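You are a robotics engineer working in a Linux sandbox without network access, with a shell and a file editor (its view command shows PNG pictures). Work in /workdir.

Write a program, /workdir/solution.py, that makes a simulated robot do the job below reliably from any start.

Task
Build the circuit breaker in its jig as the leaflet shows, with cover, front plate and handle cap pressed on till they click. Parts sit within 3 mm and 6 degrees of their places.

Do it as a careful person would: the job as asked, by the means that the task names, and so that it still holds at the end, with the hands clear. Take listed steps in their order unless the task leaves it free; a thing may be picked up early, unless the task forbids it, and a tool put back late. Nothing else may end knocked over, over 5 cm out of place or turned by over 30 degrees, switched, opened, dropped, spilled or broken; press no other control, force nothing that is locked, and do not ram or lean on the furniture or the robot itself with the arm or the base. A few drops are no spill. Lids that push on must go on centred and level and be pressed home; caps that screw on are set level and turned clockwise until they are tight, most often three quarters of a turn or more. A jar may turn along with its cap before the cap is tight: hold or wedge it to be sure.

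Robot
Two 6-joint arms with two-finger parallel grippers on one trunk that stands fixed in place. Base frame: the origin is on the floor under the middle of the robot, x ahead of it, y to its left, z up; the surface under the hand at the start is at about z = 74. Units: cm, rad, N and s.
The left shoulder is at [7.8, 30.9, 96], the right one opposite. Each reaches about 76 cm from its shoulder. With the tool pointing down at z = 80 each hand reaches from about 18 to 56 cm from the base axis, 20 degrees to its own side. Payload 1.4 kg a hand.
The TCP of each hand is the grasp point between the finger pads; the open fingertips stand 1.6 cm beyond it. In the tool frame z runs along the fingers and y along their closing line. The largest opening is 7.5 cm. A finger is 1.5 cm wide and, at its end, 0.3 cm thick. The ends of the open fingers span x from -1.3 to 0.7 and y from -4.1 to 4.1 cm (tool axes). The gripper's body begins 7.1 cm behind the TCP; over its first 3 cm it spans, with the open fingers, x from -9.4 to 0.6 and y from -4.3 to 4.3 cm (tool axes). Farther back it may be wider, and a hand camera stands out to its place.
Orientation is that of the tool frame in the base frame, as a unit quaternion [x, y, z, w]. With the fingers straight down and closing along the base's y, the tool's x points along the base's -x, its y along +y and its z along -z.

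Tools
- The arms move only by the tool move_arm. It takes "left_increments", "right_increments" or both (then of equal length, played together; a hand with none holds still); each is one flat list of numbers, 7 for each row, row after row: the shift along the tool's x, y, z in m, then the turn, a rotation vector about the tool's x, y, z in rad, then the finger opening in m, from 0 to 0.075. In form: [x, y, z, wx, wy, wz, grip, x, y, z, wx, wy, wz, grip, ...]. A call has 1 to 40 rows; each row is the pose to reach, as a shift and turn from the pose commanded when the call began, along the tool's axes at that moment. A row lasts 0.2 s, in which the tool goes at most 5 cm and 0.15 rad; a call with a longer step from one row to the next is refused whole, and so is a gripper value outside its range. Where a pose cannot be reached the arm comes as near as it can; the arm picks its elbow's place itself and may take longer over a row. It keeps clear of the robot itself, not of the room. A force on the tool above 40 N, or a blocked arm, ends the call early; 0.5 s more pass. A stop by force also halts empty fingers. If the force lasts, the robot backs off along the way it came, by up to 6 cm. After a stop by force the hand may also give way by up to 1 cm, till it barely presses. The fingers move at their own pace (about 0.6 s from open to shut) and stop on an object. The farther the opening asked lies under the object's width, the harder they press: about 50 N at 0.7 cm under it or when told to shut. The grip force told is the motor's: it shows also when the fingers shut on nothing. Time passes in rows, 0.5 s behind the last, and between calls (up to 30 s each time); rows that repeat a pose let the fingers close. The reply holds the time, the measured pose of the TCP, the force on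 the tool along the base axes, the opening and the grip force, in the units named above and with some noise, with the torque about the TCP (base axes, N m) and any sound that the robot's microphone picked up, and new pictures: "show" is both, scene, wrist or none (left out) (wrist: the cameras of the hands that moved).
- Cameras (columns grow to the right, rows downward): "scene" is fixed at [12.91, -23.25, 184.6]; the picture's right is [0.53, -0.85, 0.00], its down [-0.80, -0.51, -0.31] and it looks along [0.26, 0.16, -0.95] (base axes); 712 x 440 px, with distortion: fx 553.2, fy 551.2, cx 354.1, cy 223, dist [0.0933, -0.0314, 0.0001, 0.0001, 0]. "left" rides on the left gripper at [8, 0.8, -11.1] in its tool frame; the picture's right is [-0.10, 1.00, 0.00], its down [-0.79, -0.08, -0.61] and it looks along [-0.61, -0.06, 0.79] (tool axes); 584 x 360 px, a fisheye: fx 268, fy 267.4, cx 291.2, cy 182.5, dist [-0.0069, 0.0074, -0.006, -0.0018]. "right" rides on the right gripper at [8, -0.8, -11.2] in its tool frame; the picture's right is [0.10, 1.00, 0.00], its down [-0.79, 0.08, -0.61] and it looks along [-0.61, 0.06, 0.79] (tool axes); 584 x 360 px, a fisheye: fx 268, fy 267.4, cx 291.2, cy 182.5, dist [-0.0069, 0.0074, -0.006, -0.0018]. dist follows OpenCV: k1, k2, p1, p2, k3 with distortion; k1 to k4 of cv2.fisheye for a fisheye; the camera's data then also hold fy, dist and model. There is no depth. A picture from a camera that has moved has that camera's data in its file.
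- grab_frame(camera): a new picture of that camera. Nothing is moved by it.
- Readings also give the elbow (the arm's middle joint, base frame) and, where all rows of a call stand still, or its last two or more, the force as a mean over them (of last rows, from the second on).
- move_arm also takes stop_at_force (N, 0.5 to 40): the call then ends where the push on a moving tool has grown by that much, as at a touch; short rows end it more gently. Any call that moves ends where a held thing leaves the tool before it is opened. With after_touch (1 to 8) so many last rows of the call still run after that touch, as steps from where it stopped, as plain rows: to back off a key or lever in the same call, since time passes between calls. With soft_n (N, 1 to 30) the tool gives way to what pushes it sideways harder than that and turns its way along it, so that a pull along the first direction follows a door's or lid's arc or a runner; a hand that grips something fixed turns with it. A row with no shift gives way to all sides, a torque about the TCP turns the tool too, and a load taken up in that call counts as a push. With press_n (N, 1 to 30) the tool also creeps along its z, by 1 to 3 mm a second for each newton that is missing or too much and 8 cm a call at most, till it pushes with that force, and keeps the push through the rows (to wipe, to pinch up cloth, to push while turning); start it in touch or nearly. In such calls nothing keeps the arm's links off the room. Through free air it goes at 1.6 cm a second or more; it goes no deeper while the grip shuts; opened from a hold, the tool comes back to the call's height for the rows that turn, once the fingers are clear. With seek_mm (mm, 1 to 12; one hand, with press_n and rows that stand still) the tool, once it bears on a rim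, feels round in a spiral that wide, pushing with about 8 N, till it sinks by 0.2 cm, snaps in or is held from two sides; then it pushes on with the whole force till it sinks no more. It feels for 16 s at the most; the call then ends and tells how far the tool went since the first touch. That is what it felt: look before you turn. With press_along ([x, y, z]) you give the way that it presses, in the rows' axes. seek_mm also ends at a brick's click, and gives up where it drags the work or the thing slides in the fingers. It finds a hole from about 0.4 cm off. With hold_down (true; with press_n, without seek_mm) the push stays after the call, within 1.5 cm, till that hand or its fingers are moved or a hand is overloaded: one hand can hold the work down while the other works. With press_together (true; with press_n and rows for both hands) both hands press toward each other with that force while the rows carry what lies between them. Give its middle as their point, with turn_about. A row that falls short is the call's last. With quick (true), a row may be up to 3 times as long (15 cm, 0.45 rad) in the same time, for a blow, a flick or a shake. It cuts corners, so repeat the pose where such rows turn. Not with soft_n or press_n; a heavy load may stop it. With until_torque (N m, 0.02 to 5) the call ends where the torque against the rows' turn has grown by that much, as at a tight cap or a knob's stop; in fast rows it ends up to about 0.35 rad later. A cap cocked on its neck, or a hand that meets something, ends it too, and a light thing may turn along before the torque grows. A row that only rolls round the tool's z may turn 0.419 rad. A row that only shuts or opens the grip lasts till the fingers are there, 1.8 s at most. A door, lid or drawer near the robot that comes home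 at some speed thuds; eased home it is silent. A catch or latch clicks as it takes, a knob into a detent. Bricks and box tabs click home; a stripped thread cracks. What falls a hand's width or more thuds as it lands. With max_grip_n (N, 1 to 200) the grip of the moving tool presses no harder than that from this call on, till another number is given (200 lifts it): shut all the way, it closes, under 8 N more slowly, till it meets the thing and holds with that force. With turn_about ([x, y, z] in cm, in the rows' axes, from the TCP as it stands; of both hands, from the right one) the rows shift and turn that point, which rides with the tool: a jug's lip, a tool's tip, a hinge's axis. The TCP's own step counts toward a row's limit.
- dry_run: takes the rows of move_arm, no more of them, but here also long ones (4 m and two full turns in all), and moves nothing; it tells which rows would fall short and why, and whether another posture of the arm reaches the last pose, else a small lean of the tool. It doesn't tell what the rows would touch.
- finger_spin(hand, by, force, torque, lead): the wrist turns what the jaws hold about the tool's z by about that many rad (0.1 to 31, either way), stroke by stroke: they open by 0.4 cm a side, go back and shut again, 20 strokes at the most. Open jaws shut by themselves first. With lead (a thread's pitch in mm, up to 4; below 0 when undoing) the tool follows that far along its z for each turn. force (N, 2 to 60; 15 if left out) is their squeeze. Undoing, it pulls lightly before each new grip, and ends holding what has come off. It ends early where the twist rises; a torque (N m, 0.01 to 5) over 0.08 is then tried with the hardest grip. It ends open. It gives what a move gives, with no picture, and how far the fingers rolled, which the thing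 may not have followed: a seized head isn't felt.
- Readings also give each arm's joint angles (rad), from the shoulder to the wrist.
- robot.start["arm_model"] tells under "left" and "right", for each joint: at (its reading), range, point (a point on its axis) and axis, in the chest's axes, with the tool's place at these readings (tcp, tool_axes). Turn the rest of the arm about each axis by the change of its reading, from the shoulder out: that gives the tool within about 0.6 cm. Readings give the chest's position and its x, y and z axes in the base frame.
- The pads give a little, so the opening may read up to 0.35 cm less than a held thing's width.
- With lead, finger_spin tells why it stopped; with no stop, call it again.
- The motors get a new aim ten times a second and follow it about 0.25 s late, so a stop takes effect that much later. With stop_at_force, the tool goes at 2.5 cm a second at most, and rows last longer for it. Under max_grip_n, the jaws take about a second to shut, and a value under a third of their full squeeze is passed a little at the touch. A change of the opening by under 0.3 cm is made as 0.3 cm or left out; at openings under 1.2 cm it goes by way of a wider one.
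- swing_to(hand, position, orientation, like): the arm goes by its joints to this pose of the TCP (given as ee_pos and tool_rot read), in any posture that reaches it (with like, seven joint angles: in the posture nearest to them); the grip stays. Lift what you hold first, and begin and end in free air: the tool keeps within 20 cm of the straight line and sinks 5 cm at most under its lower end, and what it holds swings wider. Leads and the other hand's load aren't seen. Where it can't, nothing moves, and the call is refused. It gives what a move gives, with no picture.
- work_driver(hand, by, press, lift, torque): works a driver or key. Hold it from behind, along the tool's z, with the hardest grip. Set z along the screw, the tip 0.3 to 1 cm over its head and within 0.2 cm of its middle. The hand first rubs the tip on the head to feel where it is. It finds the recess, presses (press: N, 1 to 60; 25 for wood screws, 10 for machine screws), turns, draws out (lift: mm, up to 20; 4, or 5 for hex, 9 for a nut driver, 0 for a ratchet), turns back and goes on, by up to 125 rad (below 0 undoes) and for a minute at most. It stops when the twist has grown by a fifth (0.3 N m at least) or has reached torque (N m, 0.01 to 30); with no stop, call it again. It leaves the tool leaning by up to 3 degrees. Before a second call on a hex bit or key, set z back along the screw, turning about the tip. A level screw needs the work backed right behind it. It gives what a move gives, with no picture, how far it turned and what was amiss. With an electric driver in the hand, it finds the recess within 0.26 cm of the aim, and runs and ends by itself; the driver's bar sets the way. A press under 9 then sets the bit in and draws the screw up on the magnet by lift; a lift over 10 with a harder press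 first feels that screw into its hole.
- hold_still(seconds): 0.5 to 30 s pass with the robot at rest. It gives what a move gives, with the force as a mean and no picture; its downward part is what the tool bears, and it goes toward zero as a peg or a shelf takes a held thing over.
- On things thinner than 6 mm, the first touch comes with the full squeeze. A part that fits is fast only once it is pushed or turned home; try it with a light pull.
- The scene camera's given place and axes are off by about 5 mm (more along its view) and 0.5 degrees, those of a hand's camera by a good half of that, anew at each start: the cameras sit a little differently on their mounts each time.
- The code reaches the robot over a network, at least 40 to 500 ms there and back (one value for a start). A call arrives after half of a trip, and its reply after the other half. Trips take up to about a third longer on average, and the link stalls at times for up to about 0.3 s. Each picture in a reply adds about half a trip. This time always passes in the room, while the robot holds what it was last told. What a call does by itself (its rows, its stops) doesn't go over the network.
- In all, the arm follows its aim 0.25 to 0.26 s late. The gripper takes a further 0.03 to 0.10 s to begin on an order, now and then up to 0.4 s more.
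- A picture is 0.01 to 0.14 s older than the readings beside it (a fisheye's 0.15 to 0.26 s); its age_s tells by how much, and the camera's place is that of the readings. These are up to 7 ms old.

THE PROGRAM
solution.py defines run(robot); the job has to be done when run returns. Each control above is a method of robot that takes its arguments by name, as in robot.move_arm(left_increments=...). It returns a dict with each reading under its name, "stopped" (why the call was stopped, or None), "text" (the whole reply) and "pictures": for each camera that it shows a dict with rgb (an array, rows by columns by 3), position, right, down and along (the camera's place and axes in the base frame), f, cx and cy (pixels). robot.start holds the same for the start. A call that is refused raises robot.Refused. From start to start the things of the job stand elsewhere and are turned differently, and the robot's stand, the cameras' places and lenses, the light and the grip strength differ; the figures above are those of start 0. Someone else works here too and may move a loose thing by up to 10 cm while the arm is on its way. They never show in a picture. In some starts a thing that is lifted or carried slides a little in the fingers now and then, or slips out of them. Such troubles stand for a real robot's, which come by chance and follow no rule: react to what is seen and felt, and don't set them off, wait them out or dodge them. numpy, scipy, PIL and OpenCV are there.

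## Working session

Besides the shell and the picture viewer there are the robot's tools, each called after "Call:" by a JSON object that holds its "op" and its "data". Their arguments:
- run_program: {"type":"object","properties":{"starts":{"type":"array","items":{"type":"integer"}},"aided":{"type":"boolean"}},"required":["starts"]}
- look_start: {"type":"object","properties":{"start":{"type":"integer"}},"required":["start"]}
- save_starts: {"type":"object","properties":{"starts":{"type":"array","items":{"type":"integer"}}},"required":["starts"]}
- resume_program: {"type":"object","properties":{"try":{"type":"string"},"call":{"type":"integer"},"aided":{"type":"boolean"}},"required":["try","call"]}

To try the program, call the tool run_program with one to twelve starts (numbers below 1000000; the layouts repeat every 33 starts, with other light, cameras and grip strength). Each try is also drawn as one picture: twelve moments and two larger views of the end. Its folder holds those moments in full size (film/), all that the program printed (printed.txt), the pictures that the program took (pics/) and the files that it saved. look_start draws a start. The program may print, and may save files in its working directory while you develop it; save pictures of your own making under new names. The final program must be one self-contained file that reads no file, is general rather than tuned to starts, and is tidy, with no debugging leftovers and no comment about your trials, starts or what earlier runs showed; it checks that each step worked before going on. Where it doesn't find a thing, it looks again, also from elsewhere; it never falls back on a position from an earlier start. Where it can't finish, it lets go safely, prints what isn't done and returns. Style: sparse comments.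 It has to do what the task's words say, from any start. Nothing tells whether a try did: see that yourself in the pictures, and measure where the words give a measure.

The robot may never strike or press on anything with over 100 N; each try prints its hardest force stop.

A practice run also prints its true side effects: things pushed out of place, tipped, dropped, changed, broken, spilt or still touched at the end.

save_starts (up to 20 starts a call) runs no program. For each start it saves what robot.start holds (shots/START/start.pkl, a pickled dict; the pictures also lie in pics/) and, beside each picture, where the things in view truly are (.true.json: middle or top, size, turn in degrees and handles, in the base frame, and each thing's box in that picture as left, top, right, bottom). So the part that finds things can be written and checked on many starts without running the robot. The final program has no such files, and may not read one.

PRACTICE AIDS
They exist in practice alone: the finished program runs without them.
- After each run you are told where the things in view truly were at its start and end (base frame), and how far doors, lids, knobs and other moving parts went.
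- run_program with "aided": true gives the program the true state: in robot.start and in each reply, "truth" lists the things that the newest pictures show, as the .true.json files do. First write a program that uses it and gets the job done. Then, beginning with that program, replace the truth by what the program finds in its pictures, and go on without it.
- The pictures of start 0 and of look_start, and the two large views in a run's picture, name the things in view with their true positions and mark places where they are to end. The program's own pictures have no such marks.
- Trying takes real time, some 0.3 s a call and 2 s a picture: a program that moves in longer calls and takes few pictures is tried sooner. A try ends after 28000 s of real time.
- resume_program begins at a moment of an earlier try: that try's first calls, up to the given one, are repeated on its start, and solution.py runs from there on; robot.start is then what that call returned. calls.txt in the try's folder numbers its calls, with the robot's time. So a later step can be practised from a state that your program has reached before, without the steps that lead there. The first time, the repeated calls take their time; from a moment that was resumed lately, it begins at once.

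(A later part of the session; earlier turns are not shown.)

Call:
{"op": "run_program", "data": {"starts": [124,125,126,127,128,129,130,132,133,134,135,136]}}

```text
start 124: the program ran to its end; ended at 1332 s after 554 calls; force stops 0; side effects: none; picture: runs/029_start124/film.png
truly, at the start (base frame, cm): fixed contact middle [55.3, 5.6, 75.7], turned -107.0 degrees; splitter pack middle [38.2, 22.3, 76.0], turned 88.0 degrees; trip unit middle [51.2, -18.6, 76.2], turned 147.0 degrees; fixed contact middle [26.9, 12.8, 75.7], turned 156.0 degrees; splitter pack middle [24.2, -3.8, 76.0], turned 20.0 degrees; trip unit middle [51.2, -38.8, 76.2], turned 14.0 degrees; fixed contact middle [23.2, 3.9, 75.7], turned -31.0 degrees; splitter pack middle [44.8, 41.1, 76.0], turned -94.0 degrees; trip unit middle [52.9, -31.2, 76.2], turned 24.0 degrees; contact crossbar middle [36.6, 13.3, 75.3], turned 154.0 degrees; toggle mechanism middle [51.8, 24.5, 77.8], turned -65.0 degrees; alarm switch middle [43.9, -47.6, 75.1], turned 73.0 degrees; shunt release middle [23.9, -11.9, 75.1], turned 4.0 degrees; phase barrier middle [36.1, 29.0, 77.3], turned 0.0 degrees; phase barrier middle [38.7, 29.0, 77.3], turned 0.0 degrees; phase barrier middle [41.3, 29.0, 77.3], turned 0.0 degrees
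truly, at the end (base frame, cm): fixed contact middle [45.2, -8.4, 77.0], turned -89.0 degrees; trip unit middle [34.6, -8.5, 77.5], turned -90.0 degrees; fixed contact middle [45.2, -1.6, 77.0], turned -90.0 degrees; trip unit middle [34.6, -5.1, 77.5], turned -90.0 degrees; fixed contact middle [45.2, -5.1, 77.0], turned -90.0 degrees; trip unit middle [34.6, -1.6, 77.5], turned -90.0 degrees; toggle mechanism middle [39.7, -5.1, 79.0], turned -90.0 degrees; phase barrier middle [50.1, -6.8, 78.0], turned -90.0 degrees; phase barrier middle [30.0, -3.3, 78.0], turned 90.0 degrees; phase barrier middle [30.0, -6.7, 78.0], turned 90.0 degrees; phase barrier middle [50.1, -3.4, 78.0], turned -90.0 degrees; vented cover middle [40.0, -5.0, 79.3], turned -90.0 degrees; front plate middle [40.0, -5.0, 81.1], turned -90.0 degrees; handle cap middle [40.0, -5.1, 83.1], turned 90.0 degrees
117 TROUBLE the fixed contact is not where it was
The circuit breaker is built.
calls 554 pictures 139 real 1929 cpu 136 MB 274

start 125: the program ran to its end; ended at 1534 s after 663 calls; force stops 0; side effects: none; picture: runs/029_start125/film.png
truly, at the start (base frame, cm): fixed contact middle [43.0, 1.6, 75.7], turned -83.0 degrees; splitter pack middle [43.6, -25.3, 76.0], turned -141.0 degrees; trip unit middle [51.9, -22.1, 76.2], turned -95.0 degrees; fixed contact middle [39.8, 8.8, 75.7], turned 19.0 degrees; splitter pack middle [45.6, 6.7, 76.0], turned 169.0 degrees; trip unit middle [43.8, -33.1, 76.2], turned 44.0 degrees; fixed contact middle [25.5, -12.3, 75.7], turned -149.0 degrees; splitter pack middle [52.7, 8.9, 76.0], turned -17.0 degrees; trip unit middle [32.6, -54.3, 76.2], turned 172.0 degrees; contact crossbar middle [29.8, 5.7,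 75.3], turned -23.0 degrees; toggle mechanism middle [36.8, 32.5, 77.8], turned -116.0 degrees; alarm switch middle [39.6, -49.1, 75.1], turned -170.0 degrees; shunt release middle [52.6, -45.2, 75.1], turned 95.0 degrees; phase barrier middle [36.1, 24.0, 77.3], turned 0.0 degrees; phase barrier middle [38.7, 24.0, 77.3], turned 0.0 degrees; phase barrier middle [41.3, 24.0, 77.3], turned 0.0 degrees
truly, at the end (base frame, cm): fixed contact middle [45.2, -10.0, 77.0], turned -89.0 degrees; trip unit middle [34.6, -6.7, 77.5], turned -90.0 degrees; fixed contact middle [45.2, -13.4, 77.0], turned -89.0 degrees; trip unit middle [34.6, -13.4, 77.5], turned -90.0 degrees; fixed contact middle [45.2, -6.7, 77.0], turned -90.0 degrees; trip unit middle [34.6, -10.1, 77.5], turned -90.0 degrees; phase barrier middle [50.1, -11.7, 78.0], turned -90.0 degrees; phase barrier middle [30.0, -8.4, 78.0], turned 90.0 degrees; phase barrier middle [30.0, -11.8, 78.0], turned 90.0 degrees; phase barrier middle [50.1, -8.3, 78.0], turned -90.0 degrees; vented cover middle [40.0, -10.0, 79.3], turned -90.0 degrees; front plate middle [40.0, -10.0, 81.1], turned -90.0 degrees; handle cap middle [39.9, -10.0, 83.1], turned -90.0 degrees
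120 TROUBLE the splitter pack slipped out of the fingers
141 TROUBLE the splitter pack is not in its place
287 TROUBLE the toggle mechanism slipped out of the fingers
429 TROUBLE the handle cap slipped out of the fingers
468 TROUBLE something stands next to the handle cap
508 TROUBLE the handle cap slipped out of the fingers
The circuit breaker is built.
calls 663 pictures 190 real 2182 cpu 197 MB 275

start 126: the program ran to its end; ended at 1408 s after 627 calls; force stops 0; side effects: none; picture: runs/029_start126/film.png
truly, at the start (base frame, cm): fixed contact middle [66.9, 13.6, 75.7], turned 25.0 degrees; splitter pack middle [55.9, 29.5, 76.0], turned 22.0 degrees; trip unit middle [53.1, -35.5, 76.2], turned 158.0 degrees; fixed contact middle [52.1, 6.6, 75.7], turned -123.0 degrees; splitter pack middle [58.3, -2.2, 76.0], turned -132.0 degrees; trip unit middle [58.3, -13.4, 76.2], turned 25.0 degrees; fixed contact middle [55.3, 21.2, 75.7], turned 78.0 degrees; splitter pack middle [47.3, 12.5, 76.0], turned 119.0 degrees; trip unit middle [59.5, -33.3, 76.2], turned -165.0 degrees; contact crossbar middle [35.2, 5.7, 75.3], turned 69.0 degrees; toggle mechanism middle [29.3, 15.6, 77.8], turned 177.0 degrees; alarm switch middle [60.1, -43.4, 75.1], turned -117.0 degrees; shunt release middle [30.7, -10.9, 75.1], turned 107.0 degrees; phase barrier middle [41.1, 24.0, 77.3], turned 0.0 degrees; phase barrier middle [43.7, 24.0, 77.3], turned 0.0 degrees; phase barrier middle [46.3, 24.0, 77.3], turned 0.0 degrees
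truly, at the end (base frame, cm): fixed contact middle [50.2, -13.4, 77.0], turned -90.0 degrees; trip unit middle [39.6, -9.9, 77.5], turned -90.0 degrees; fixed contact middle [50.2, -10.0, 77.0], turned -90.0 degrees; trip unit middle [39.6, -13.4, 77.5], turned -90.0 degrees; fixed contact middle [50.2, -6.6, 77.0], turned -89.0 degrees; trip unit middle [39.6, -6.6, 77.5], turned -90.0 degrees; phase barrier middle [55.1, -11.6, 78.0], turned -90.0 degrees; phase barrier middle [35.0, -8.3, 78.0], turned 90.0 degrees; phase barrier middle [35.0, -11.7, 78.0], turned 90.0 degrees; phase barrier middle [55.1, -8.3, 78.0], turned -90.0 degrees; vented cover middle [45.0, -10.0, 79.3], turned -90.0 degrees; front plate middle [45.0, -10.0, 81.1], turned -90.0 degrees; handle cap middle [45.1, -10.0, 83.1], turned 90.0 degrees
50 TROUBLE the fixed contact sits badly in the fingers
84 TROUBLE the fingers missed the fixed contact
570 TROUBLE the phase barrier does not go in
The circuit breaker is built.
calls 627 pictures 167 real 2087 cpu 159 MB 263

start 127: the program ran to its end; ended at 1788 s after 727 calls; force stops 0; side effects: none; picture: runs/029_start127/film.png
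truly, at the start (base frame, cm): fixed contact middle [35.9, -13.8, 75.7], turned -106.0 degrees; splitter pack middle [48.4, 16.9, 76.0], turned -99.0 degrees; trip unit middle [57.0, -23.1, 76.2], turned 138.0 degrees; fixed contact middle [35.6, 3.5, 75.7], turned 108.0 degrees; splitter pack middle [35.4, 17.6, 76.0], turned 119.0 degrees; trip unit middle [60.0, -49.4, 76.2], turned 106.0 degrees; fixed contact middle [53.1, 37.6, 75.7], turned 134.0 degrees; splitter pack middle [61.7, 23.8, 76.0], turned 47.0 degrees; trip unit middle [64.8, -6.4, 76.2], turned -5.0 degrees; contact crossbar middle [51.3, 6.1, 75.3], turned -173.0 degrees; toggle mechanism middle [60.4, 4.4, 77.8], turned -178.0 degrees; alarm switch middle [58.6, -43.2, 75.1], turned 37.0 degrees; shunt release middle [63.8, -22.8, 75.1], turned -140.0 degrees; phase barrier middle [46.1, 24.0, 77.3], turned 0.0 degrees; phase barrier middle [48.7, 24.0, 77.3], turned 0.0 degrees; phase barrier middle [51.3, 24.0, 77.3], turned 0.0 degrees
truly, at the end (base frame, cm): fixed contact middle [55.2, -10.0, 77.0], turned -90.0 degrees; trip unit middle [44.6, -9.9, 77.5], turned -92.0 degrees; fixed contact middle [55.2, -6.6, 77.0], turned -90.0 degrees; trip unit middle [44.6, -6.5, 77.5], turned -90.0 degrees; fixed contact middle [55.2, -13.3, 77.0], turned -89.0 degrees; trip unit middle [44.6, -13.4, 77.5], turned -90.0 degrees; phase barrier middle [60.1, -11.6, 78.0], turned -90.0 degrees; phase barrier middle [60.1, -8.2, 78.0], turned -90.0 degrees; phase barrier middle [40.0, -8.3, 78.0], turned 90.0 degrees; phase barrier middle [40.0, -11.7, 78.0], turned 90.0 degrees; vented cover middle [50.0, -10.0, 79.3], turned -90.0 degrees; front plate middle [50.0, -10.0, 81.1], turned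 -89.0 degrees; handle cap middle [50.0, -10.0, 83.1], turned 91.0 degrees
158 TROUBLE the splitter pack is not where it was
The circuit breaker is built.
calls 727 pictures 182 real 2547 cpu 195 MB 272

start 128: the program ran to its end; ended at 1253 s after 508 calls; force stops 0; side effects: none; picture: runs/029_start128/film.png
truly, at the start (base frame, cm): fixed contact middle [53.1, 20.7, 75.7], turned 122.0 degrees; splitter pack middle [30.0, 20.8, 76.0], turned 76.0 degrees; trip unit middle [32.0, 12.3, 76.2], turned -11.0 degrees; fixed contact middle [29.9, 0.0, 75.7], turned 106.0 degrees; splitter pack middle [61.9, -6.3, 76.0], turned 165.0 degrees; trip unit middle [60.6, 1.9, 76.2], turned -75.0 degrees; fixed contact middle [59.8, 12.2, 75.7], turned 4.0 degrees; splitter pack middle [34.6, 39.0, 76.0], turned -104.0 degrees; trip unit middle [48.5, -20.3, 76.2], turned 94.0 degrees; contact crossbar middle [41.4, 11.6, 75.3], turned 70.0 degrees; toggle mechanism middle [62.4, 18.9, 77.8], turned -4.0 degrees; alarm switch middle [56.8, -30.6, 75.1], turned -149.0 degrees; shunt release middle [49.3, -25.5, 75.1], turned 116.0 degrees; phase barrier middle [41.1, 29.0, 77.3], turned 0.0 degrees; phase barrier middle [43.7, 29.0, 77.3], turned 0.0 degrees; phase barrier middle [46.3, 29.0, 77.3], turned 0.0 degrees
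truly, at the end (base frame, cm): trip unit middle [39.6, -5.0, 77.5], turned -90.0 degrees; trip unit middle [39.6, -8.5, 77.5], turned -90.0 degrees; trip unit middle [39.6, -1.6, 77.5], turned -90.0 degrees; toggle mechanism middle [44.8, -4.9, 79.0], turned -90.0 degrees; phase barrier middle [35.0, -3.3, 78.0], turned 90.0 degrees; phase barrier middle [35.0, -6.7, 78.0], turned 90.0 degrees; phase barrier middle [55.1, -3.2, 78.0], turned -90.0 degrees; phase barrier middle [55.1, -6.7, 78.0], turned -90.0 degrees; vented cover middle [45.0, -5.0, 79.3], turned -90.0 degrees; front plate middle [45.0, -5.0, 81.1], turned -90.0 degrees; handle cap middle [45.0, -4.9, 83.1], turned -90.0 degrees
306 TROUBLE the alarm switch is not where it was
The circuit breaker is built.
calls 508 pictures 130 real 1870 cpu 139 MB 264

start 129: the program ran to its end; ended at 1430 s after 601 calls; force stops 0; side effects: none; picture: runs/029_start129/film.png
truly, at the start (base frame, cm): fixed contact middle [59.2, 5.6, 75.7], turned -19.0 degrees; splitter pack middle [63.0, -28.6, 76.0], turned 112.0 degrees; trip unit middle [63.1, -34.9, 76.2], turned -165.0 degrees; fixed contact middle [35.6, -19.2, 75.7], turned 119.0 degrees; splitter pack middle [36.9, 4.5, 76.0], turned -109.0 degrees; trip unit middle [52.4, -49.0, 76.2], turned 165.0 degrees; fixed contact middle [58.2, -1.9, 75.7], turned 180.0 degrees; splitter pack middle [37.4, 26.1, 76.0], turned -42.0 degrees; trip unit middle [61.7, -45.2, 76.2], turned -98.0 degrees; contact crossbar middle [36.0, -8.2, 75.3], turned -71.0 degrees; toggle mechanism middle [61.5, 19.1, 77.8], turned -89.0 degrees; alarm switch middle [33.4, -24.7, 75.1], turned 121.0 degrees; shunt release middle [37.0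, -41.8, 75.1], turned 3.0 degrees; phase barrier middle [46.1, 19.0, 77.3], turned 0.0 degrees; phase barrier middle [48.7, 19.0, 77.3], turned 0.0 degrees; phase barrier middle [51.3, 19.0, 77.3], turned 0.0 degrees
truly, at the end (base frame, cm): fixed contact middle [55.2, -18.3, 77.0], turned -90.0 degrees; trip unit middle [44.6, -18.3, 77.5], turned -91.0 degrees; fixed contact middle [55.1, -14.9, 77.0], turned -90.0 degrees; trip unit middle [44.6, -15.0, 77.5], turned -90.0 degrees; fixed contact middle [55.1, -11.6, 77.0], turned -90.0 degrees; trip unit middle [44.6, -11.6, 77.5], turned -90.0 degrees; phase barrier middle [60.1, -16.7, 78.0], turned -90.0 degrees; phase barrier middle [60.1, -13.2, 78.0], turned -90.0 degrees; phase barrier middle [40.0, -13.3, 78.0], turned 90.0 degrees; phase barrier middle [40.0, -16.7, 78.0], turned 90.0 degrees; vented cover middle [50.0, -15.0, 79.3], turned -90.0 degrees; front plate middle [50.0, -15.0, 81.1], turned -89.0 degrees; handle cap middle [49.9, -15.0, 83.1], turned 90.0 degrees
69 TROUBLE the fingers missed the fixed contact
144 TROUBLE the splitter pack slipped out of the fingers
338 TROUBLE the spot for the toggle mechanism is not free
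343 TROUBLE the toggle mechanism slipped out of the fingers
The circuit breaker is built.
calls 601 pictures 156 real 2040 cpu 161 MB 270

start 130: the program ran to its end; ended at 1207 s after 467 calls; force stops 0; side effects: none; picture: runs/029_start130/film.png
truly, at the start (base frame, cm): fixed contact middle [53.1, -0.3, 75.7], turned -22.0 degrees; splitter pack middle [32.9, 2.7, 76.0], turned 55.0 degrees; trip unit middle [55.0, -15.2, 76.2], turned 127.0 degrees; fixed contact middle [41.3, 9.0, 75.7], turned 53.0 degrees; splitter pack middle [53.1, -6.6, 76.0], turned -25.0 degrees; trip unit middle [29.7, -27.5, 76.2], turned -83.0 degrees; fixed contact middle [25.1, -15.6, 75.7], turned -7.0 degrees; splitter pack middle [38.6, 2.2, 76.0], turned 169.0 degrees; trip unit middle [45.0, -38.6, 76.2], turned -180.0 degrees; contact crossbar middle [30.4, 11.3, 75.3], turned -36.0 degrees; toggle mechanism middle [48.4, 15.6, 77.8], turned -21.0 degrees; alarm switch middle [23.7, -28.1, 75.1], turned -98.0 degrees; shunt release middle [37.6, -52.1, 75.1], turned -91.0 degrees; phase barrier middle [36.1, 24.0, 77.3], turned 0.0 degrees; phase barrier middle [38.7, 24.0, 77.3], turned 0.0 degrees; phase barrier middle [41.3, 24.0, 77.3], turned 0.0 degrees
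truly, at the end (base frame, cm): fixed contact middle [45.2, -6.6, 77.0], turned -90.0 degrees; trip unit middle [34.6, -13.4, 77.5], turned -90.0 degrees; fixed contact middle [45.2, -13.4, 77.0], turned -90.0 degrees; trip unit middle [34.6, -10.1, 77.5], turned -90.0 degrees; fixed contact middle [45.2, -10.0, 77.0], turned -90.0 degrees; trip unit middle [34.6, -6.7, 77.5], turned -90.0 degrees; phase barrier middle [50.1, -11.7, 78.0], turned -90.0 degrees; phase barrier middle [30.0, -8.3, 78.0], turned 90.0 degrees; phase barrier middle [30.0, -11.7, 78.0], turned 90.0 degrees; phase barrier middle [50.1, -8.3, 78.0], turned -90.0 degrees; vented cover middle [40.0, -10.0, 79.3], turned -90.0 degrees; front plate middle [40.0, -10.0, 81.1], turned -90.0 degrees; handle cap middle [39.9, -10.0, 83.1], turned -89.0 degrees
44 TROUBLE the fixed contact is not where it was
The circuit breaker is built.
calls 467 pictures 121 real 1781 cpu 132 MB 274

start 132: the program ran to its end; ended at 2845 s after 1100 calls; force stops 0; side effects: none; picture: runs/029_start132/film.png
truly, at the start (base frame, cm): fixed contact middle [51.4, -14.5, 75.7], turned -91.0 degrees; splitter pack middle [59.3, -14.2, 76.0], turned -168.0 degrees; trip unit middle [57.8, -6.9, 76.2], turned -110.0 degrees; fixed contact middle [57.0, 8.5, 75.7], turned -5.0 degrees; splitter pack middle [31.7, 38.0, 76.0], turned 139.0 degrees; trip unit middle [54.4, -19.5, 76.2], turned 90.0 degrees; fixed contact middle [45.5, 9.6, 75.7], turned 72.0 degrees; splitter pack middle [40.3, 17.5, 76.0], turned 155.0 degrees; trip unit middle [57.3, -42.5, 76.2], turned -52.0 degrees; contact crossbar middle [41.8, 41.1, 75.3], turned 178.0 degrees; toggle mechanism middle [63.2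, 14.4, 77.8], turned 11.0 degrees; alarm switch middle [54.7, -29.4, 75.1], turned 84.0 degrees; shunt release middle [39.7, -35.5, 75.1], turned 71.0 degrees; phase barrier middle [41.1, 29.0, 77.3], turned 0.0 degrees; phase barrier middle [43.7, 29.0, 77.3], turned 0.0 degrees; phase barrier middle [46.3, 29.0, 77.3], turned 0.0 degrees
truly, at the end (base frame, cm): fixed contact middle [50.2, -5.0, 77.0], turned -90.0 degrees; splitter pack middle [49.7, -8.5, 77.8], turned -90.0 degrees; trip unit middle [39.6, -8.4, 77.5], turned -90.0 degrees; fixed contact middle [50.2, -1.6, 77.0], turned -90.0 degrees; splitter pack middle [49.7, -1.6, 77.8], turned 90.0 degrees; trip unit middle [39.6, -1.6, 77.5], turned -91.0 degrees; fixed contact middle [50.2, -8.4, 77.0], turned -90.0 degrees; splitter pack middle [49.8, -5.0, 77.8], turned -89.0 degrees; trip unit middle [39.6, -4.9, 77.5], turned -90.0 degrees; contact crossbar middle [50.8, -20.7, 75.3], turned 121.0 degrees; toggle mechanism middle [63.2, 14.4, 77.8], turned 11.0 degrees; alarm switch middle [54.7, -29.4, 75.1], turned 84.0 degrees; shunt release middle [39.7, -35.5, 75.1], turned 71.0 degrees; phase barrier middle [41.1, 29.0, 77.3], turned 0.0 degrees; phase barrier middle [43.7, 29.0, 77.3], turned 0.0 degrees; phase barrier middle [46.3, 29.0, 77.3], turned 0.0 degrees
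148 TROUBLE the splitter pack slipped out of the fingers
180 TROUBLE the splitter pack is not where it was
218 TROUBLE the splitter pack slipped out of the fingers
241 TROUBLE the fingers do not get down round the splitter pack
316 TROUBLE the trip unit is not where it was
393    DOES NOT SIT
409    DOES NOT SIT
409 TROUBLE the trip unit is not in its place
536 TROUBLE the contact crossbar does not go in
586 TROUBLE the contact crossbar does not go in
637 TROUBLE the contact crossbar does not go in
685 TROUBLE the contact crossbar does not go in
748 TROUBLE the contact crossbar does not go in
808 TROUBLE the contact crossbar does not go in
860 TROUBLE the contact crossbar does not go in
910 TROUBLE the contact crossbar does not go in
966 TROUBLE the contact crossbar does not go in
980 TROUBLE the contact crossbar slipped out of the fingers
1044 TROUBLE the contact crossbar does not go in
1092 TROUBLE the contact crossbar does not go in
Stopped: the contact crossbar does not go in. Not fitted: contact crossbar, toggle mechanism, cover, alarm switch, shunt release, front plate, handle cap, phase barrier, phase barrier, phase barrier, phase barrier.
calls 1100 pictures 293 real 4127 cpu 227 MB 260

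start 133: the program ran to its end; ended at 1364 s after 547 calls; force stops 0; side effects: none; picture: runs/029_start133/film.png
truly, at the start (base frame, cm): fixed contact middle [55.8, 11.8, 75.7], turned -24.0 degrees; splitter pack middle [38.9, 12.2, 76.0], turned 131.0 degrees; trip unit middle [47.1, -42.1, 76.2], turned -160.0 degrees; fixed contact middle [57.3, -3.7, 75.7], turned -61.0 degrees; splitter pack middle [44.4, 7.0, 76.0], turned -109.0 degrees; trip unit middle [28.5, -18.4, 76.2], turned 156.0 degrees; fixed contact middle [60.4, 23.4, 75.7], turned -97.0 degrees; splitter pack middle [34.0, 17.3, 76.0], turned -95.0 degrees; trip unit middle [53.7, -33.2, 76.2], turned -167.0 degrees; contact crossbar middle [32.2, -1.1, 75.3], turned -112.0 degrees; toggle mechanism middle [43.6, 26.6, 77.8], turned -58.0 degrees; alarm switch middle [26.4, -24.7, 75.1], turned -172.0 degrees; shunt release middle [59.1, -43.5, 75.1], turned -82.0 degrees; phase barrier middle [41.1, 19.0, 77.3], turned 0.0 degrees; phase barrier middle [43.7, 19.0, 77.3], turned 0.0 degrees; phase barrier middle [46.3, 19.0, 77.3], turned 0.0 degrees
truly, at the end (base frame, cm): fixed contact middle [50.2, -15.1, 77.0], turned -90.0 degrees; trip unit middle [39.6, -15.1, 77.5], turned -90.0 degrees; fixed contact middle [50.2, -18.4, 77.0], turned -90.0 degrees; trip unit middle [39.6, -18.5, 77.5], turned -90.0 degrees; fixed contact middle [50.2, -11.6, 77.0], turned -90.0 degrees; trip unit middle [39.6, -11.7, 77.5], turned -90.0 degrees; toggle mechanism middle [44.8, -15.1, 79.0], turned -90.0 degrees; phase barrier middle [55.1, -16.7, 78.0], turned -90.0 degrees; phase barrier middle [55.1, -13.3, 78.0], turned -90.0 degrees; phase barrier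 middle [35.0, -16.8, 78.0], turned 90.0 degrees; phase barrier middle [35.0, -13.4, 78.0], turned 90.0 degrees; vented cover middle [45.0, -15.0, 79.3], turned -90.0 degrees; front plate middle [45.0, -15.0, 81.1], turned -90.0 degrees; handle cap middle [45.1, -15.1, 83.1], turned 90.0 degrees
291 TROUBLE the spot for the toggle mechanism is not free
The circuit breaker is built.
calls 547 pictures 135 real 2016 cpu 139 MB 275

start 134: the program ran to its end; ended at 1657 s after 621 calls; force stops 0; side effects: none; picture: runs/029_start134/film.png
truly, at the start (base frame, cm): fixed contact middle [37.1, 32.1, 75.7], turned -166.0 degrees; splitter pack middle [58.7, 8.8, 76.0], turned 22.0 degrees; trip unit middle [67.8, 7.9, 76.2], turned -31.0 degrees; splitter pack middle [40.5, 14.6, 76.0], turned -52.0 degrees; trip unit middle [62.9, -21.1, 76.2], turned 67.0 degrees; fixed contact middle [60.3, 34.2, 75.7], turned -162.0 degrees; splitter pack middle [34.5, 18.3, 76.0], turned -133.0 degrees; trip unit middle [60.0, -36.4, 76.2], turned 176.0 degrees; contact crossbar middle [38.9, 2.6, 75.3], turned -115.0 degrees; toggle mechanism middle [60.4, 17.6, 77.8], turned -171.0 degrees; alarm switch middle [66.0, -13.4, 75.1], turned 92.0 degrees; shunt release middle [52.7, -27.6, 75.1], turned 91.0 degrees; phase barrier middle [46.1, 24.0, 77.3], turned 0.0 degrees; phase barrier middle [48.7, 24.0, 77.3], turned 0.0 degrees; phase barrier middle [51.3, 24.0, 77.3], turned 0.0 degrees; phase barrier middle [53.9, 24.0, 77.3], turned 0.0 degrees
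truly, at the end (base frame, cm): fixed contact middle [55.2, -6.5, 77.0], turned -90.0 degrees; trip unit middle [44.5, -13.4, 77.5], turned -90.0 degrees; fixed contact middle [55.2, -10.0, 77.0], turned -89.0 degrees; trip unit middle [44.5, -9.9, 77.5], turned -90.0 degrees; fixed contact middle [55.2, -13.3, 77.0], turned -90.0 degrees; trip unit middle [44.6, -6.5, 77.5], turned -90.0 degrees; phase barrier middle [60.1, -11.6, 78.0], turned -90.0 degrees; phase barrier middle [60.1, -8.2, 78.0], turned -90.0 degrees; phase barrier middle [40.0, -8.3, 78.0], turned 90.0 degrees; phase barrier middle [40.0, -11.7, 78.0], turned 90.0 degrees; vented cover middle [50.0, -10.0, 79.3], turned -90.0 degrees; front plate middle [50.0, -10.0, 81.1], turned -90.0 degrees; handle cap middle [49.9, -10.0, 83.1], turned 91.0 degrees
322 TROUBLE the fingers do not get down round the toggle mechanism
The circuit breaker is built.
calls 621 pictures 147 real 2275 cpu 168 MB 278

start 135: the program ran to its end; ended at 1236 s after 536 calls; force stops 0; side effects: none; picture: runs/029_start135/film.png
truly, at the start (base frame, cm): fixed contact middle [55.4, -37.9, 75.7], turned 115.0 degrees; splitter pack middle [54.7, 0.1, 76.0], turned -80.0 degrees; trip unit middle [27.1, -23.3, 76.2], turned 0.0 degrees; fixed contact middle [24.5, 5.2, 75.7], turned 137.0 degrees; splitter pack middle [52.8, 22.2, 76.0], turned 4.0 degrees; trip unit middle [37.8, -45.9, 76.2], turned 170.0 degrees; fixed contact middle [55.1, -10.9, 75.7], turned 170.0 degrees; splitter pack middle [42.0, 21.8, 76.0], turned 34.0 degrees; trip unit middle [43.0, -58.2, 76.2], turned -7.0 degrees; contact crossbar middle [25.9, -7.7, 75.3], turned -109.0 degrees; toggle mechanism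 middle [28.2, 11.6, 77.8], turned 106.0 degrees; alarm switch middle [65.7, -40.6, 75.1], turned 64.0 degrees; shunt release middle [25.1, -62.4, 75.1], turned 152.0 degrees; phase barrier middle [36.1, 14.0, 77.3], turned 0.0 degrees; phase barrier middle [38.7, 14.0, 77.3], turned 0.0 degrees; phase barrier middle [41.3, 14.0, 77.3], turned 0.0 degrees
truly, at the end (base frame, cm): fixed contact middle [45.2, -16.6, 77.0], turned -90.0 degrees; trip unit middle [34.5, -16.6, 77.5], turned -90.0 degrees; fixed contact middle [45.2, -20.0, 77.0], turned -90.0 degrees; trip unit middle [34.5, -20.1, 77.5], turned -90.0 degrees; fixed contact middle [45.2, -23.4, 77.0], turned -90.0 degrees; trip unit middle [34.5, -23.4, 77.5], turned -90.0 degrees; phase barrier middle [50.1, -21.7, 78.0], turned -90.0 degrees; phase barrier middle [50.1, -18.3, 78.0], turned -90.0 degrees; phase barrier middle [30.0, -21.7, 78.0], turned 89.0 degrees; phase barrier middle [30.0, -18.3, 78.0], turned 90.0 degrees; vented cover middle [40.0, -20.0, 79.3], turned -90.0 degrees; front plate middle [40.0, -20.0, 81.1], turned -90.0 degrees; handle cap middle [39.9, -20.0, 83.1], turned 91.0 degrees
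The circuit breaker is built.
calls 536 pictures 136 real 1917 cpu 142 MB 278

start 136: the program ran to its end; ended at 1906 s after 758 calls; force stops 0; side effects: none; picture: runs/029_start136/film.png
truly, at the start (base frame, cm): fixed contact middle [32.7, 38.0, 75.7], turned 149.0 degrees; splitter pack middle [58.4, 6.3, 76.0], turned 155.0 degrees; trip unit middle [59.2, -4.9, 76.2], turned -78.0 degrees; fixed contact middle [59.3, 14.7, 75.7], turned 8.0 degrees; splitter pack middle [45.6, 38.3, 76.0], turned 177.0 degrees; trip unit middle [49.9, -28.2, 76.2], turned 28.0 degrees; fixed contact middle [57.0, 39.4, 75.7], turned -152.0 degrees; splitter pack middle [45.9, 5.8, 76.0], turned 0.0 degrees; trip unit middle [50.1, -21.0, 76.2], turned 156.0 degrees; contact crossbar middle [33.7, 21.0, 75.3], turned -8.0 degrees; toggle mechanism middle [44.6, 13.6, 77.8], turned 72.0 degrees; alarm switch middle [53.7, -44.8, 75.1], turned 144.0 degrees; shunt release middle [57.9, -30.4, 75.1], turned 60.0 degrees; phase barrier middle [41.1, 29.0, 77.3], turned 0.0 degrees; phase barrier middle [43.7, 29.0, 77.3], turned 0.0 degrees; phase barrier middle [46.3, 29.0, 77.3], turned 0.0 degrees
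truly, at the end (base frame, cm): fixed contact middle [50.2, -4.9, 77.0], turned -90.0 degrees; trip unit middle [39.6, -8.4, 77.5], turned -90.0 degrees; fixed contact middle [50.2, -8.4, 77.0], turned -90.0 degrees; trip unit middle [39.6, -4.9, 77.5], turned -90.0 degrees; fixed contact middle [50.2, -1.5, 77.0], turned -90.0 degrees; trip unit middle [39.6, -1.6, 77.5], turned -90.0 degrees; toggle mechanism middle [44.7, -4.9, 79.0], turned -90.0 degrees; phase barrier middle [35.0, -3.3, 78.0], turned 90.0 degrees; phase barrier middle [35.0, -6.7, 78.0], turned 90.0 degrees; phase barrier middle [55.1, -3.2, 78.0], turned -90.0 degrees; phase barrier middle [55.1, -6.7, 78.0], turned -90.0 degrees; vented cover middle [45.0, -4.9, 79.3], turned -90.0 degrees; front plate middle [45.0, -4.9, 81.1], turned -90.0 degrees; handle cap middle [45.0, -4.9, 83.1], turned 90.0 degrees
214 TROUBLE the splitter pack slipped out of the fingers
289 TROUBLE the trip unit slipped out of the fingers
574 TROUBLE the phase barrier sits badly in the fingers
581 TROUBLE the phase barrier sits badly in the fingers
692 TROUBLE the phase barrier does not go in
The circuit breaker is built.
calls 758 pictures 204 real 2648 cpu 217 MB 294
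```

```bash
cd /workdir && python3 brief.py 29 132 135 300 | cut -c1-1000; sed -n 255,320p src/i_find.py
```

```text
-0.04,-0.05,0.30~.9 | 135 end (-0.14 -0.06 0.24) | J.71/755(-0 0.07 0.01) | 139 sits 0.82 182 | 139 off (-0.17 0.02 0.2) (-0.36 -0.23 -0.39) misfit 1.8 | J.71/750(-0.01 0.07 0.02)
139 splitter pack (4.7 3.4 1.8) spli (59 -15) Rx20/20d0.2=3.2 | 143 sight 1.16+0.90 (-0.06 -0.31 -0.09) -0.6 | 143 solved (-0.01 0.03 0.01) (-0.02 0.02 0) | 144 at (-0.25 -0.05 -0.19) (0.02 0 0.1) (0.6 1.2 1.4) | 145 at (-0.01 0.1 -0.06) (-0.01 0.12 -0.01) (-0.7 0.3 1) | 146 grip 2.51 of 2.58 | 147 held 0.75 (0.09 -0.02 -0.04) (0.04 -0.32 -0.11) bias 0.04 | 148 HEARD None stopped in row 16 (right hand): the held thing left the tool; the commanded pose is now the measured one
148 TROUBLE the splitter pack slipped out of the fingers | 155 looked; missing () | J.75/653(0.07 -0.19 -0.03) | 157 sits 0.19 142 | J.78/1057(0.14 -0.14 -0.07) | 159 sits 0.15 95 | J.70/793(0.01 0.11 -0.12) | 161 sits 0.20 165 | J.73/966(-0.09 -0.03 -0.06) | 164 sits 0.11 140 | J.74/982(0.2 0.06 -0.18) | 166 sits 0.61 113 | 166 off (0.12 -1.92 0.96) (3.35 -1.06 2.37) misfit 344.9 | 180 astray splitter pack -0.42 (65.48 4.59 83.25) (0.05 -1 0.02) | -0.53 (64.81 5.65 83.87) (-0.34 -0.93 -0.15) | 0.18 (49.94 -3.98 78.74) (0.02 0.06 1) |
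180 TROUBLE the splitter pack is not where it was | 187 looked; missing () | 198 astray splitter pack 1.54 (49.01 11.82 75.51) (0 1 0) | 1.56 (49.02 11.79 75.51) (0 -1 0) | 1.45 (49.05 11.77 75.51) (0 -1 0) | 1.49 (49.05 11.76 75.51) (0 1 0) | 1.18 (49.06 11.75 75.29) (1 0 0) | 1.16 (49.04 11.81 75.29) (1 0 0) | -0.82 (49.6 8.29 75.51) (0 -1 -0) |
198 splitter pack (33.5 33.75 74) spli (32 38) Ly0/0>(34 34)=5.1 | 201 sight 1.03+0.90 (-0.05 -0.22 0.38) 0.2 | 201 solved (0.02 -0.03 -0.03) (0.01 -0.04 0) | 202 at (0.1 0 0.11) (-0.32 0.33 -0.13) (0.2 0.5 0.9) | 203 grip 2.89 of 3.02 | 204 held 0.62 (-0.05 0.02 -0.17) (0.01 -0.19 0) bias 0.39 | 208 down (-0.19 -0.02 0.11) (-0.7 0.1 9.3)
211 splitter pack (4.7 3.4 1.8) spli (33 34) Lx30/30d0.3=3.7 | 214 sight 1.22+0.77 (-0.06 0.05 0.1) -1.2 | 214 solved (-0.01 0 -0.01) (-0 0.01 0) | 215 at (0.01 0.06 0.02) (-0.3 0.21 -0.23) (-0.2 1.1 1.1) | 216 grip 2.54 of 2.58 | 217 held 0.70 (-0.12 0.01 -0.02) (-0 0.01 0) bias 0.08 | 218 HEARD None stopped in row 6 (left hand): the held thing left the tool; the commanded pose is now the measured one
218 TROUBLE the splitter pack slipped out of the fingers | 225 looked; missing () | 235 astray splitter pack 1.77 (26.77 34.4 75.51) (0 1 0) | 1.76 (26.78 34.41 75.51) (0 -1 0) | 1.56 (27.05 34.44 75.3) (0.11 -0.99 -0.09) | 1.52 (27.07 34.44 75.16) (0.09 0.99 0.09) | 1.50 (26.93 34.44 75.51) (0 1 0) | 1.28 (26.8 34.65 75.29) (1 0 0) | 1.87 (26.7 34.54 75.51) (0 1 0) |
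235 splitter pack (4.7 3.4 1.8) spli (27 35) Lx50/40d0.2=5.5 | 238 sight 1.14+0.64 (0.13 -0.07 0.55) 0.2 | 239 at (0.62 0.14 -0.34) (-0.04 0.43 -0.38) (-3.3 0.3 7.8) | 240 at (0.49 -0.1 -0.46) (-0.08 0.4 -0.3) (-3.2 0.5 10.6) | 241 at (0.5 -0.11 -0.55) (0.1 0.98 -0.42) (-3 0.1 13.6)
241 TROUBLE the fingers do not get down round the splitter pack | 247 looked; missing () | 257 astray splitter pack 1.60 (26.73 34.55 75.51) (0 1 0) | 1.56 (26.72 34.59 75.51) (0 -1 0) | 1.38 (26.75 34.56 75.51) (0 -1 0) | 1.08 (26.84 34.95 75.62) (1 -0.02 0.09) | 0.62 (26.62 34.53 76.81) (0.65 0.6 0.46) | 0.17 (26.22 34.41 76.58) (-0.56 0.58 0.59) | 1.70 (26.81 34.53 75.51) (0 1 0) |
257 splitter pack (4.7 3.4 1.8) spli (27 35) Lx45/45d0.0=5.7 | 261 sight 1.20+0.67 (0.02 -0.11 0.58) 0.7 | 262 at (-0.05 0.09 0.14) (-0.22 -0.08 0.03) (-0.5 0.1 0.7) | 263 grip 2.54 of 2.58 | 264 held 0.55 (0.18 0.02 0.03) (-0.02 0.05 0.05) bias 0.31 | J.73/768(-0.11 -0.05 -0.02) | 267 hand 0.66 (0.06 -0.01 0.04) (0.03 -0.31 -0.04) moved 0.06 | 0.26,0.01,1.88~.0 | J.68/763(-0.12 -0.06 -0.04) | 269 hand 0.61 (0.06 -0.01 0.03) (0.02 0.23 -0.02) moved 0.08 | 0.13,-0.21,1.70~.0 | 0.14,-0.03,1.89~.0 | -0.03,0.13,1.90~.0 | J.70/763(-0.14 -0.1 -0.05) | 273 hand 0.62 (0.07 -0 0.01) (0.02 0.13 -0.01) moved 0.07 | 0.02,-0.21,0.14~.9 | 276 end (-0.11 -0.28 0.1) | J.68/794(0.08 -0.09 -0.03) | 280 sits 0.45 103 | 280 off (-0 0.69 0.3) (-0.98 0.06 -1.87) misfit 11.8 | J.68/782(0.04 -0.04 -0.01)
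280 splitter pack (32.5 12.5 74.37) spli (49 12) Lx30/46>(32 12)=5.2 | 283 sight 0.80+0.78 (-0.13 -0.04 0.05) -1.3 | 284 at (0.04 0.05 -0.11) (-0.07 0.03 0.19) (0.2 -0.4 0.9) | 285 grip 2.51 of 2.58 | 286 held 0.84 (-0.12 -0.04 -0.01) (0.01 0.1 -0.02) bias 0.03 | 291 down (-0.05 0.3 0.32) (-1.1 1.7 3.2)
294 splitter pack (4.7 -3.4 1.8) spli (33 13) Rx10/10d0.1=2.3 | 298 sight 1.23+0.94 (-0.17 -0.9 0.04) 0.2 | 298 solved (0.01 0.01 0) (0.02 0.02 0) | 299 at (-0.14 -0.15 -0.03) (0.11 -0.23 0.38) (-1 -0.1 -0.2) | 300 grip 2.54 of 2.58
    highest = -relief.over(spot + lattice(-reach, reach, -reach, reach, 0, 0, 1), relief.wide)
    for view, floors in itertools.product(views[:3], ((0.2, 1.5), (3, 4.5, 6, 7.5))[:1 + (highest > 2)]):
        eye, scene = view.place[:3, 3], world.scene(view)
        poses = pose(spot + EZ * (np.mean(floors) + 1.7)) @ ATTITUDES @ pose(-shape.centre)
        found = search(view, shape, poses, reach, scene, 14, scene)
        found.sort(key=lambda f: -f[0] * np.abs((spot - eye) @ f[1][:3, :3]) @ faces)
        for (likeness, t), floor in itertools.product(found[:6], floors):
            ray = apply(t, shape.centre) - eye
            t = shifted(t, ray * (TABLE + floor - apply(t, shape.points)[:, 2].min()) / ray[2])
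            if likeness > 0.2 and abs(relief.over(apply(t, shape.marks), relief.wide) + 3) < 4.5:
                yield free_fit(world, views, kind, t)


def plausible(world, relief, kind, place):
    """Whether a part could be there: over the mat and not sunk into other things."""
    middle, sunk = apply(place, kind.shape.centre), relief.over(apply(place, kind.shape.marks)[:, None], relief.fine) < -1
    on_mat = world.inland.flat[np.linalg.norm(GROUND - middle, axis=2).argmin()] > 0
    return on_mat and sunk.mean() < 0.35 and all(norm(middle - t.middle) > 0.8 for t in world.things)


def detect_stray(world, views, kind, spots):
    """Finds a part in whatever attitude, near these spots or wherever something unknown shows."""
    spots = [(spot * (1, 1, 0) + EZ * TABLE, 4) for spot in blobs(world, views)] + [(spot * (1, 1, 0) + EZ * TABLE, 8) for spot in spots]
    relief = world.relief(world.all(RACK) + world.all(BARRIER))
    for fit in sorted((fit for spot in spots for fit in stray_fits(world, views, kind, *spot)), key=lambda f: -f.score * f.seen):
        thing = Thing(kind, fit.place)
        if fit.score * fit.seen < 25 * kind.shape.radius:
            break
        if fit.score > (0.45 if kind is BARRIER else 0.35) and plausible(world, relief, kind, fit.place):
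            say('   stray %s %.2f %d' % (kind.name, fit.score, fit.score * fit.seen), thing.middle, fit.place[2, :3])
            world.things.append(thing)
            return True


def as_before(kind, place, before):
    """Barriers and splitter packs look the same upside down: gives the reading that is nearer to how the part was."""
    nearness = place[:3, 1] @ before[:3, 1] + 3 * place[2, 2] * (kind is SPLITTER)
    return place @ pose(2 * kind.shape.centre * EZ) @ turn(EX, 180) if kind in (BARRIER, SPLITTER) and nearness < 0 else place


def detect_missing(world, views, spots, sought):
    known = list(world.things)
    for fallen in (False, True):
        detect(world, views, fallen)
    while sought in missing(world) and detect_stray(world, views, sought, spots + [t.middle for t in world.all(RACK) if sought is BARRIER]):
        pass
    for thing in [t for t in world.loose() if t not in known]:
        before = min((arm.last_held for arm in world.arms), key=lambda t: norm(t[:3, 3] - thing.middle))
        thing.local, thing.astray = as_before(thing.kind, thing.place, before), True
    say('   looked; missing', [k.name for k in missing(world)])


def take_stock(world):
    views = survey(world)
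    find_leaflet(world, views)
    detect(world, views)
    for _ in range(2):
        world.sightings = [s for s in world.sightings if s.thing.kind is JIG]
        for view in views:
            observe(world, view, [t for t in world.things if t.kind not in (JIG, LEAFLET) and not t.host])
        world.solve(3)
    for arm in world.arms[::-1]:
        for view in world.look(arm, world.jig.middle, 32, 0, 40):
            sight_jig(world, view, world.jig.place, 2)
    world.inland = inland(clutter(world, views, 0)[1])
    return views
```

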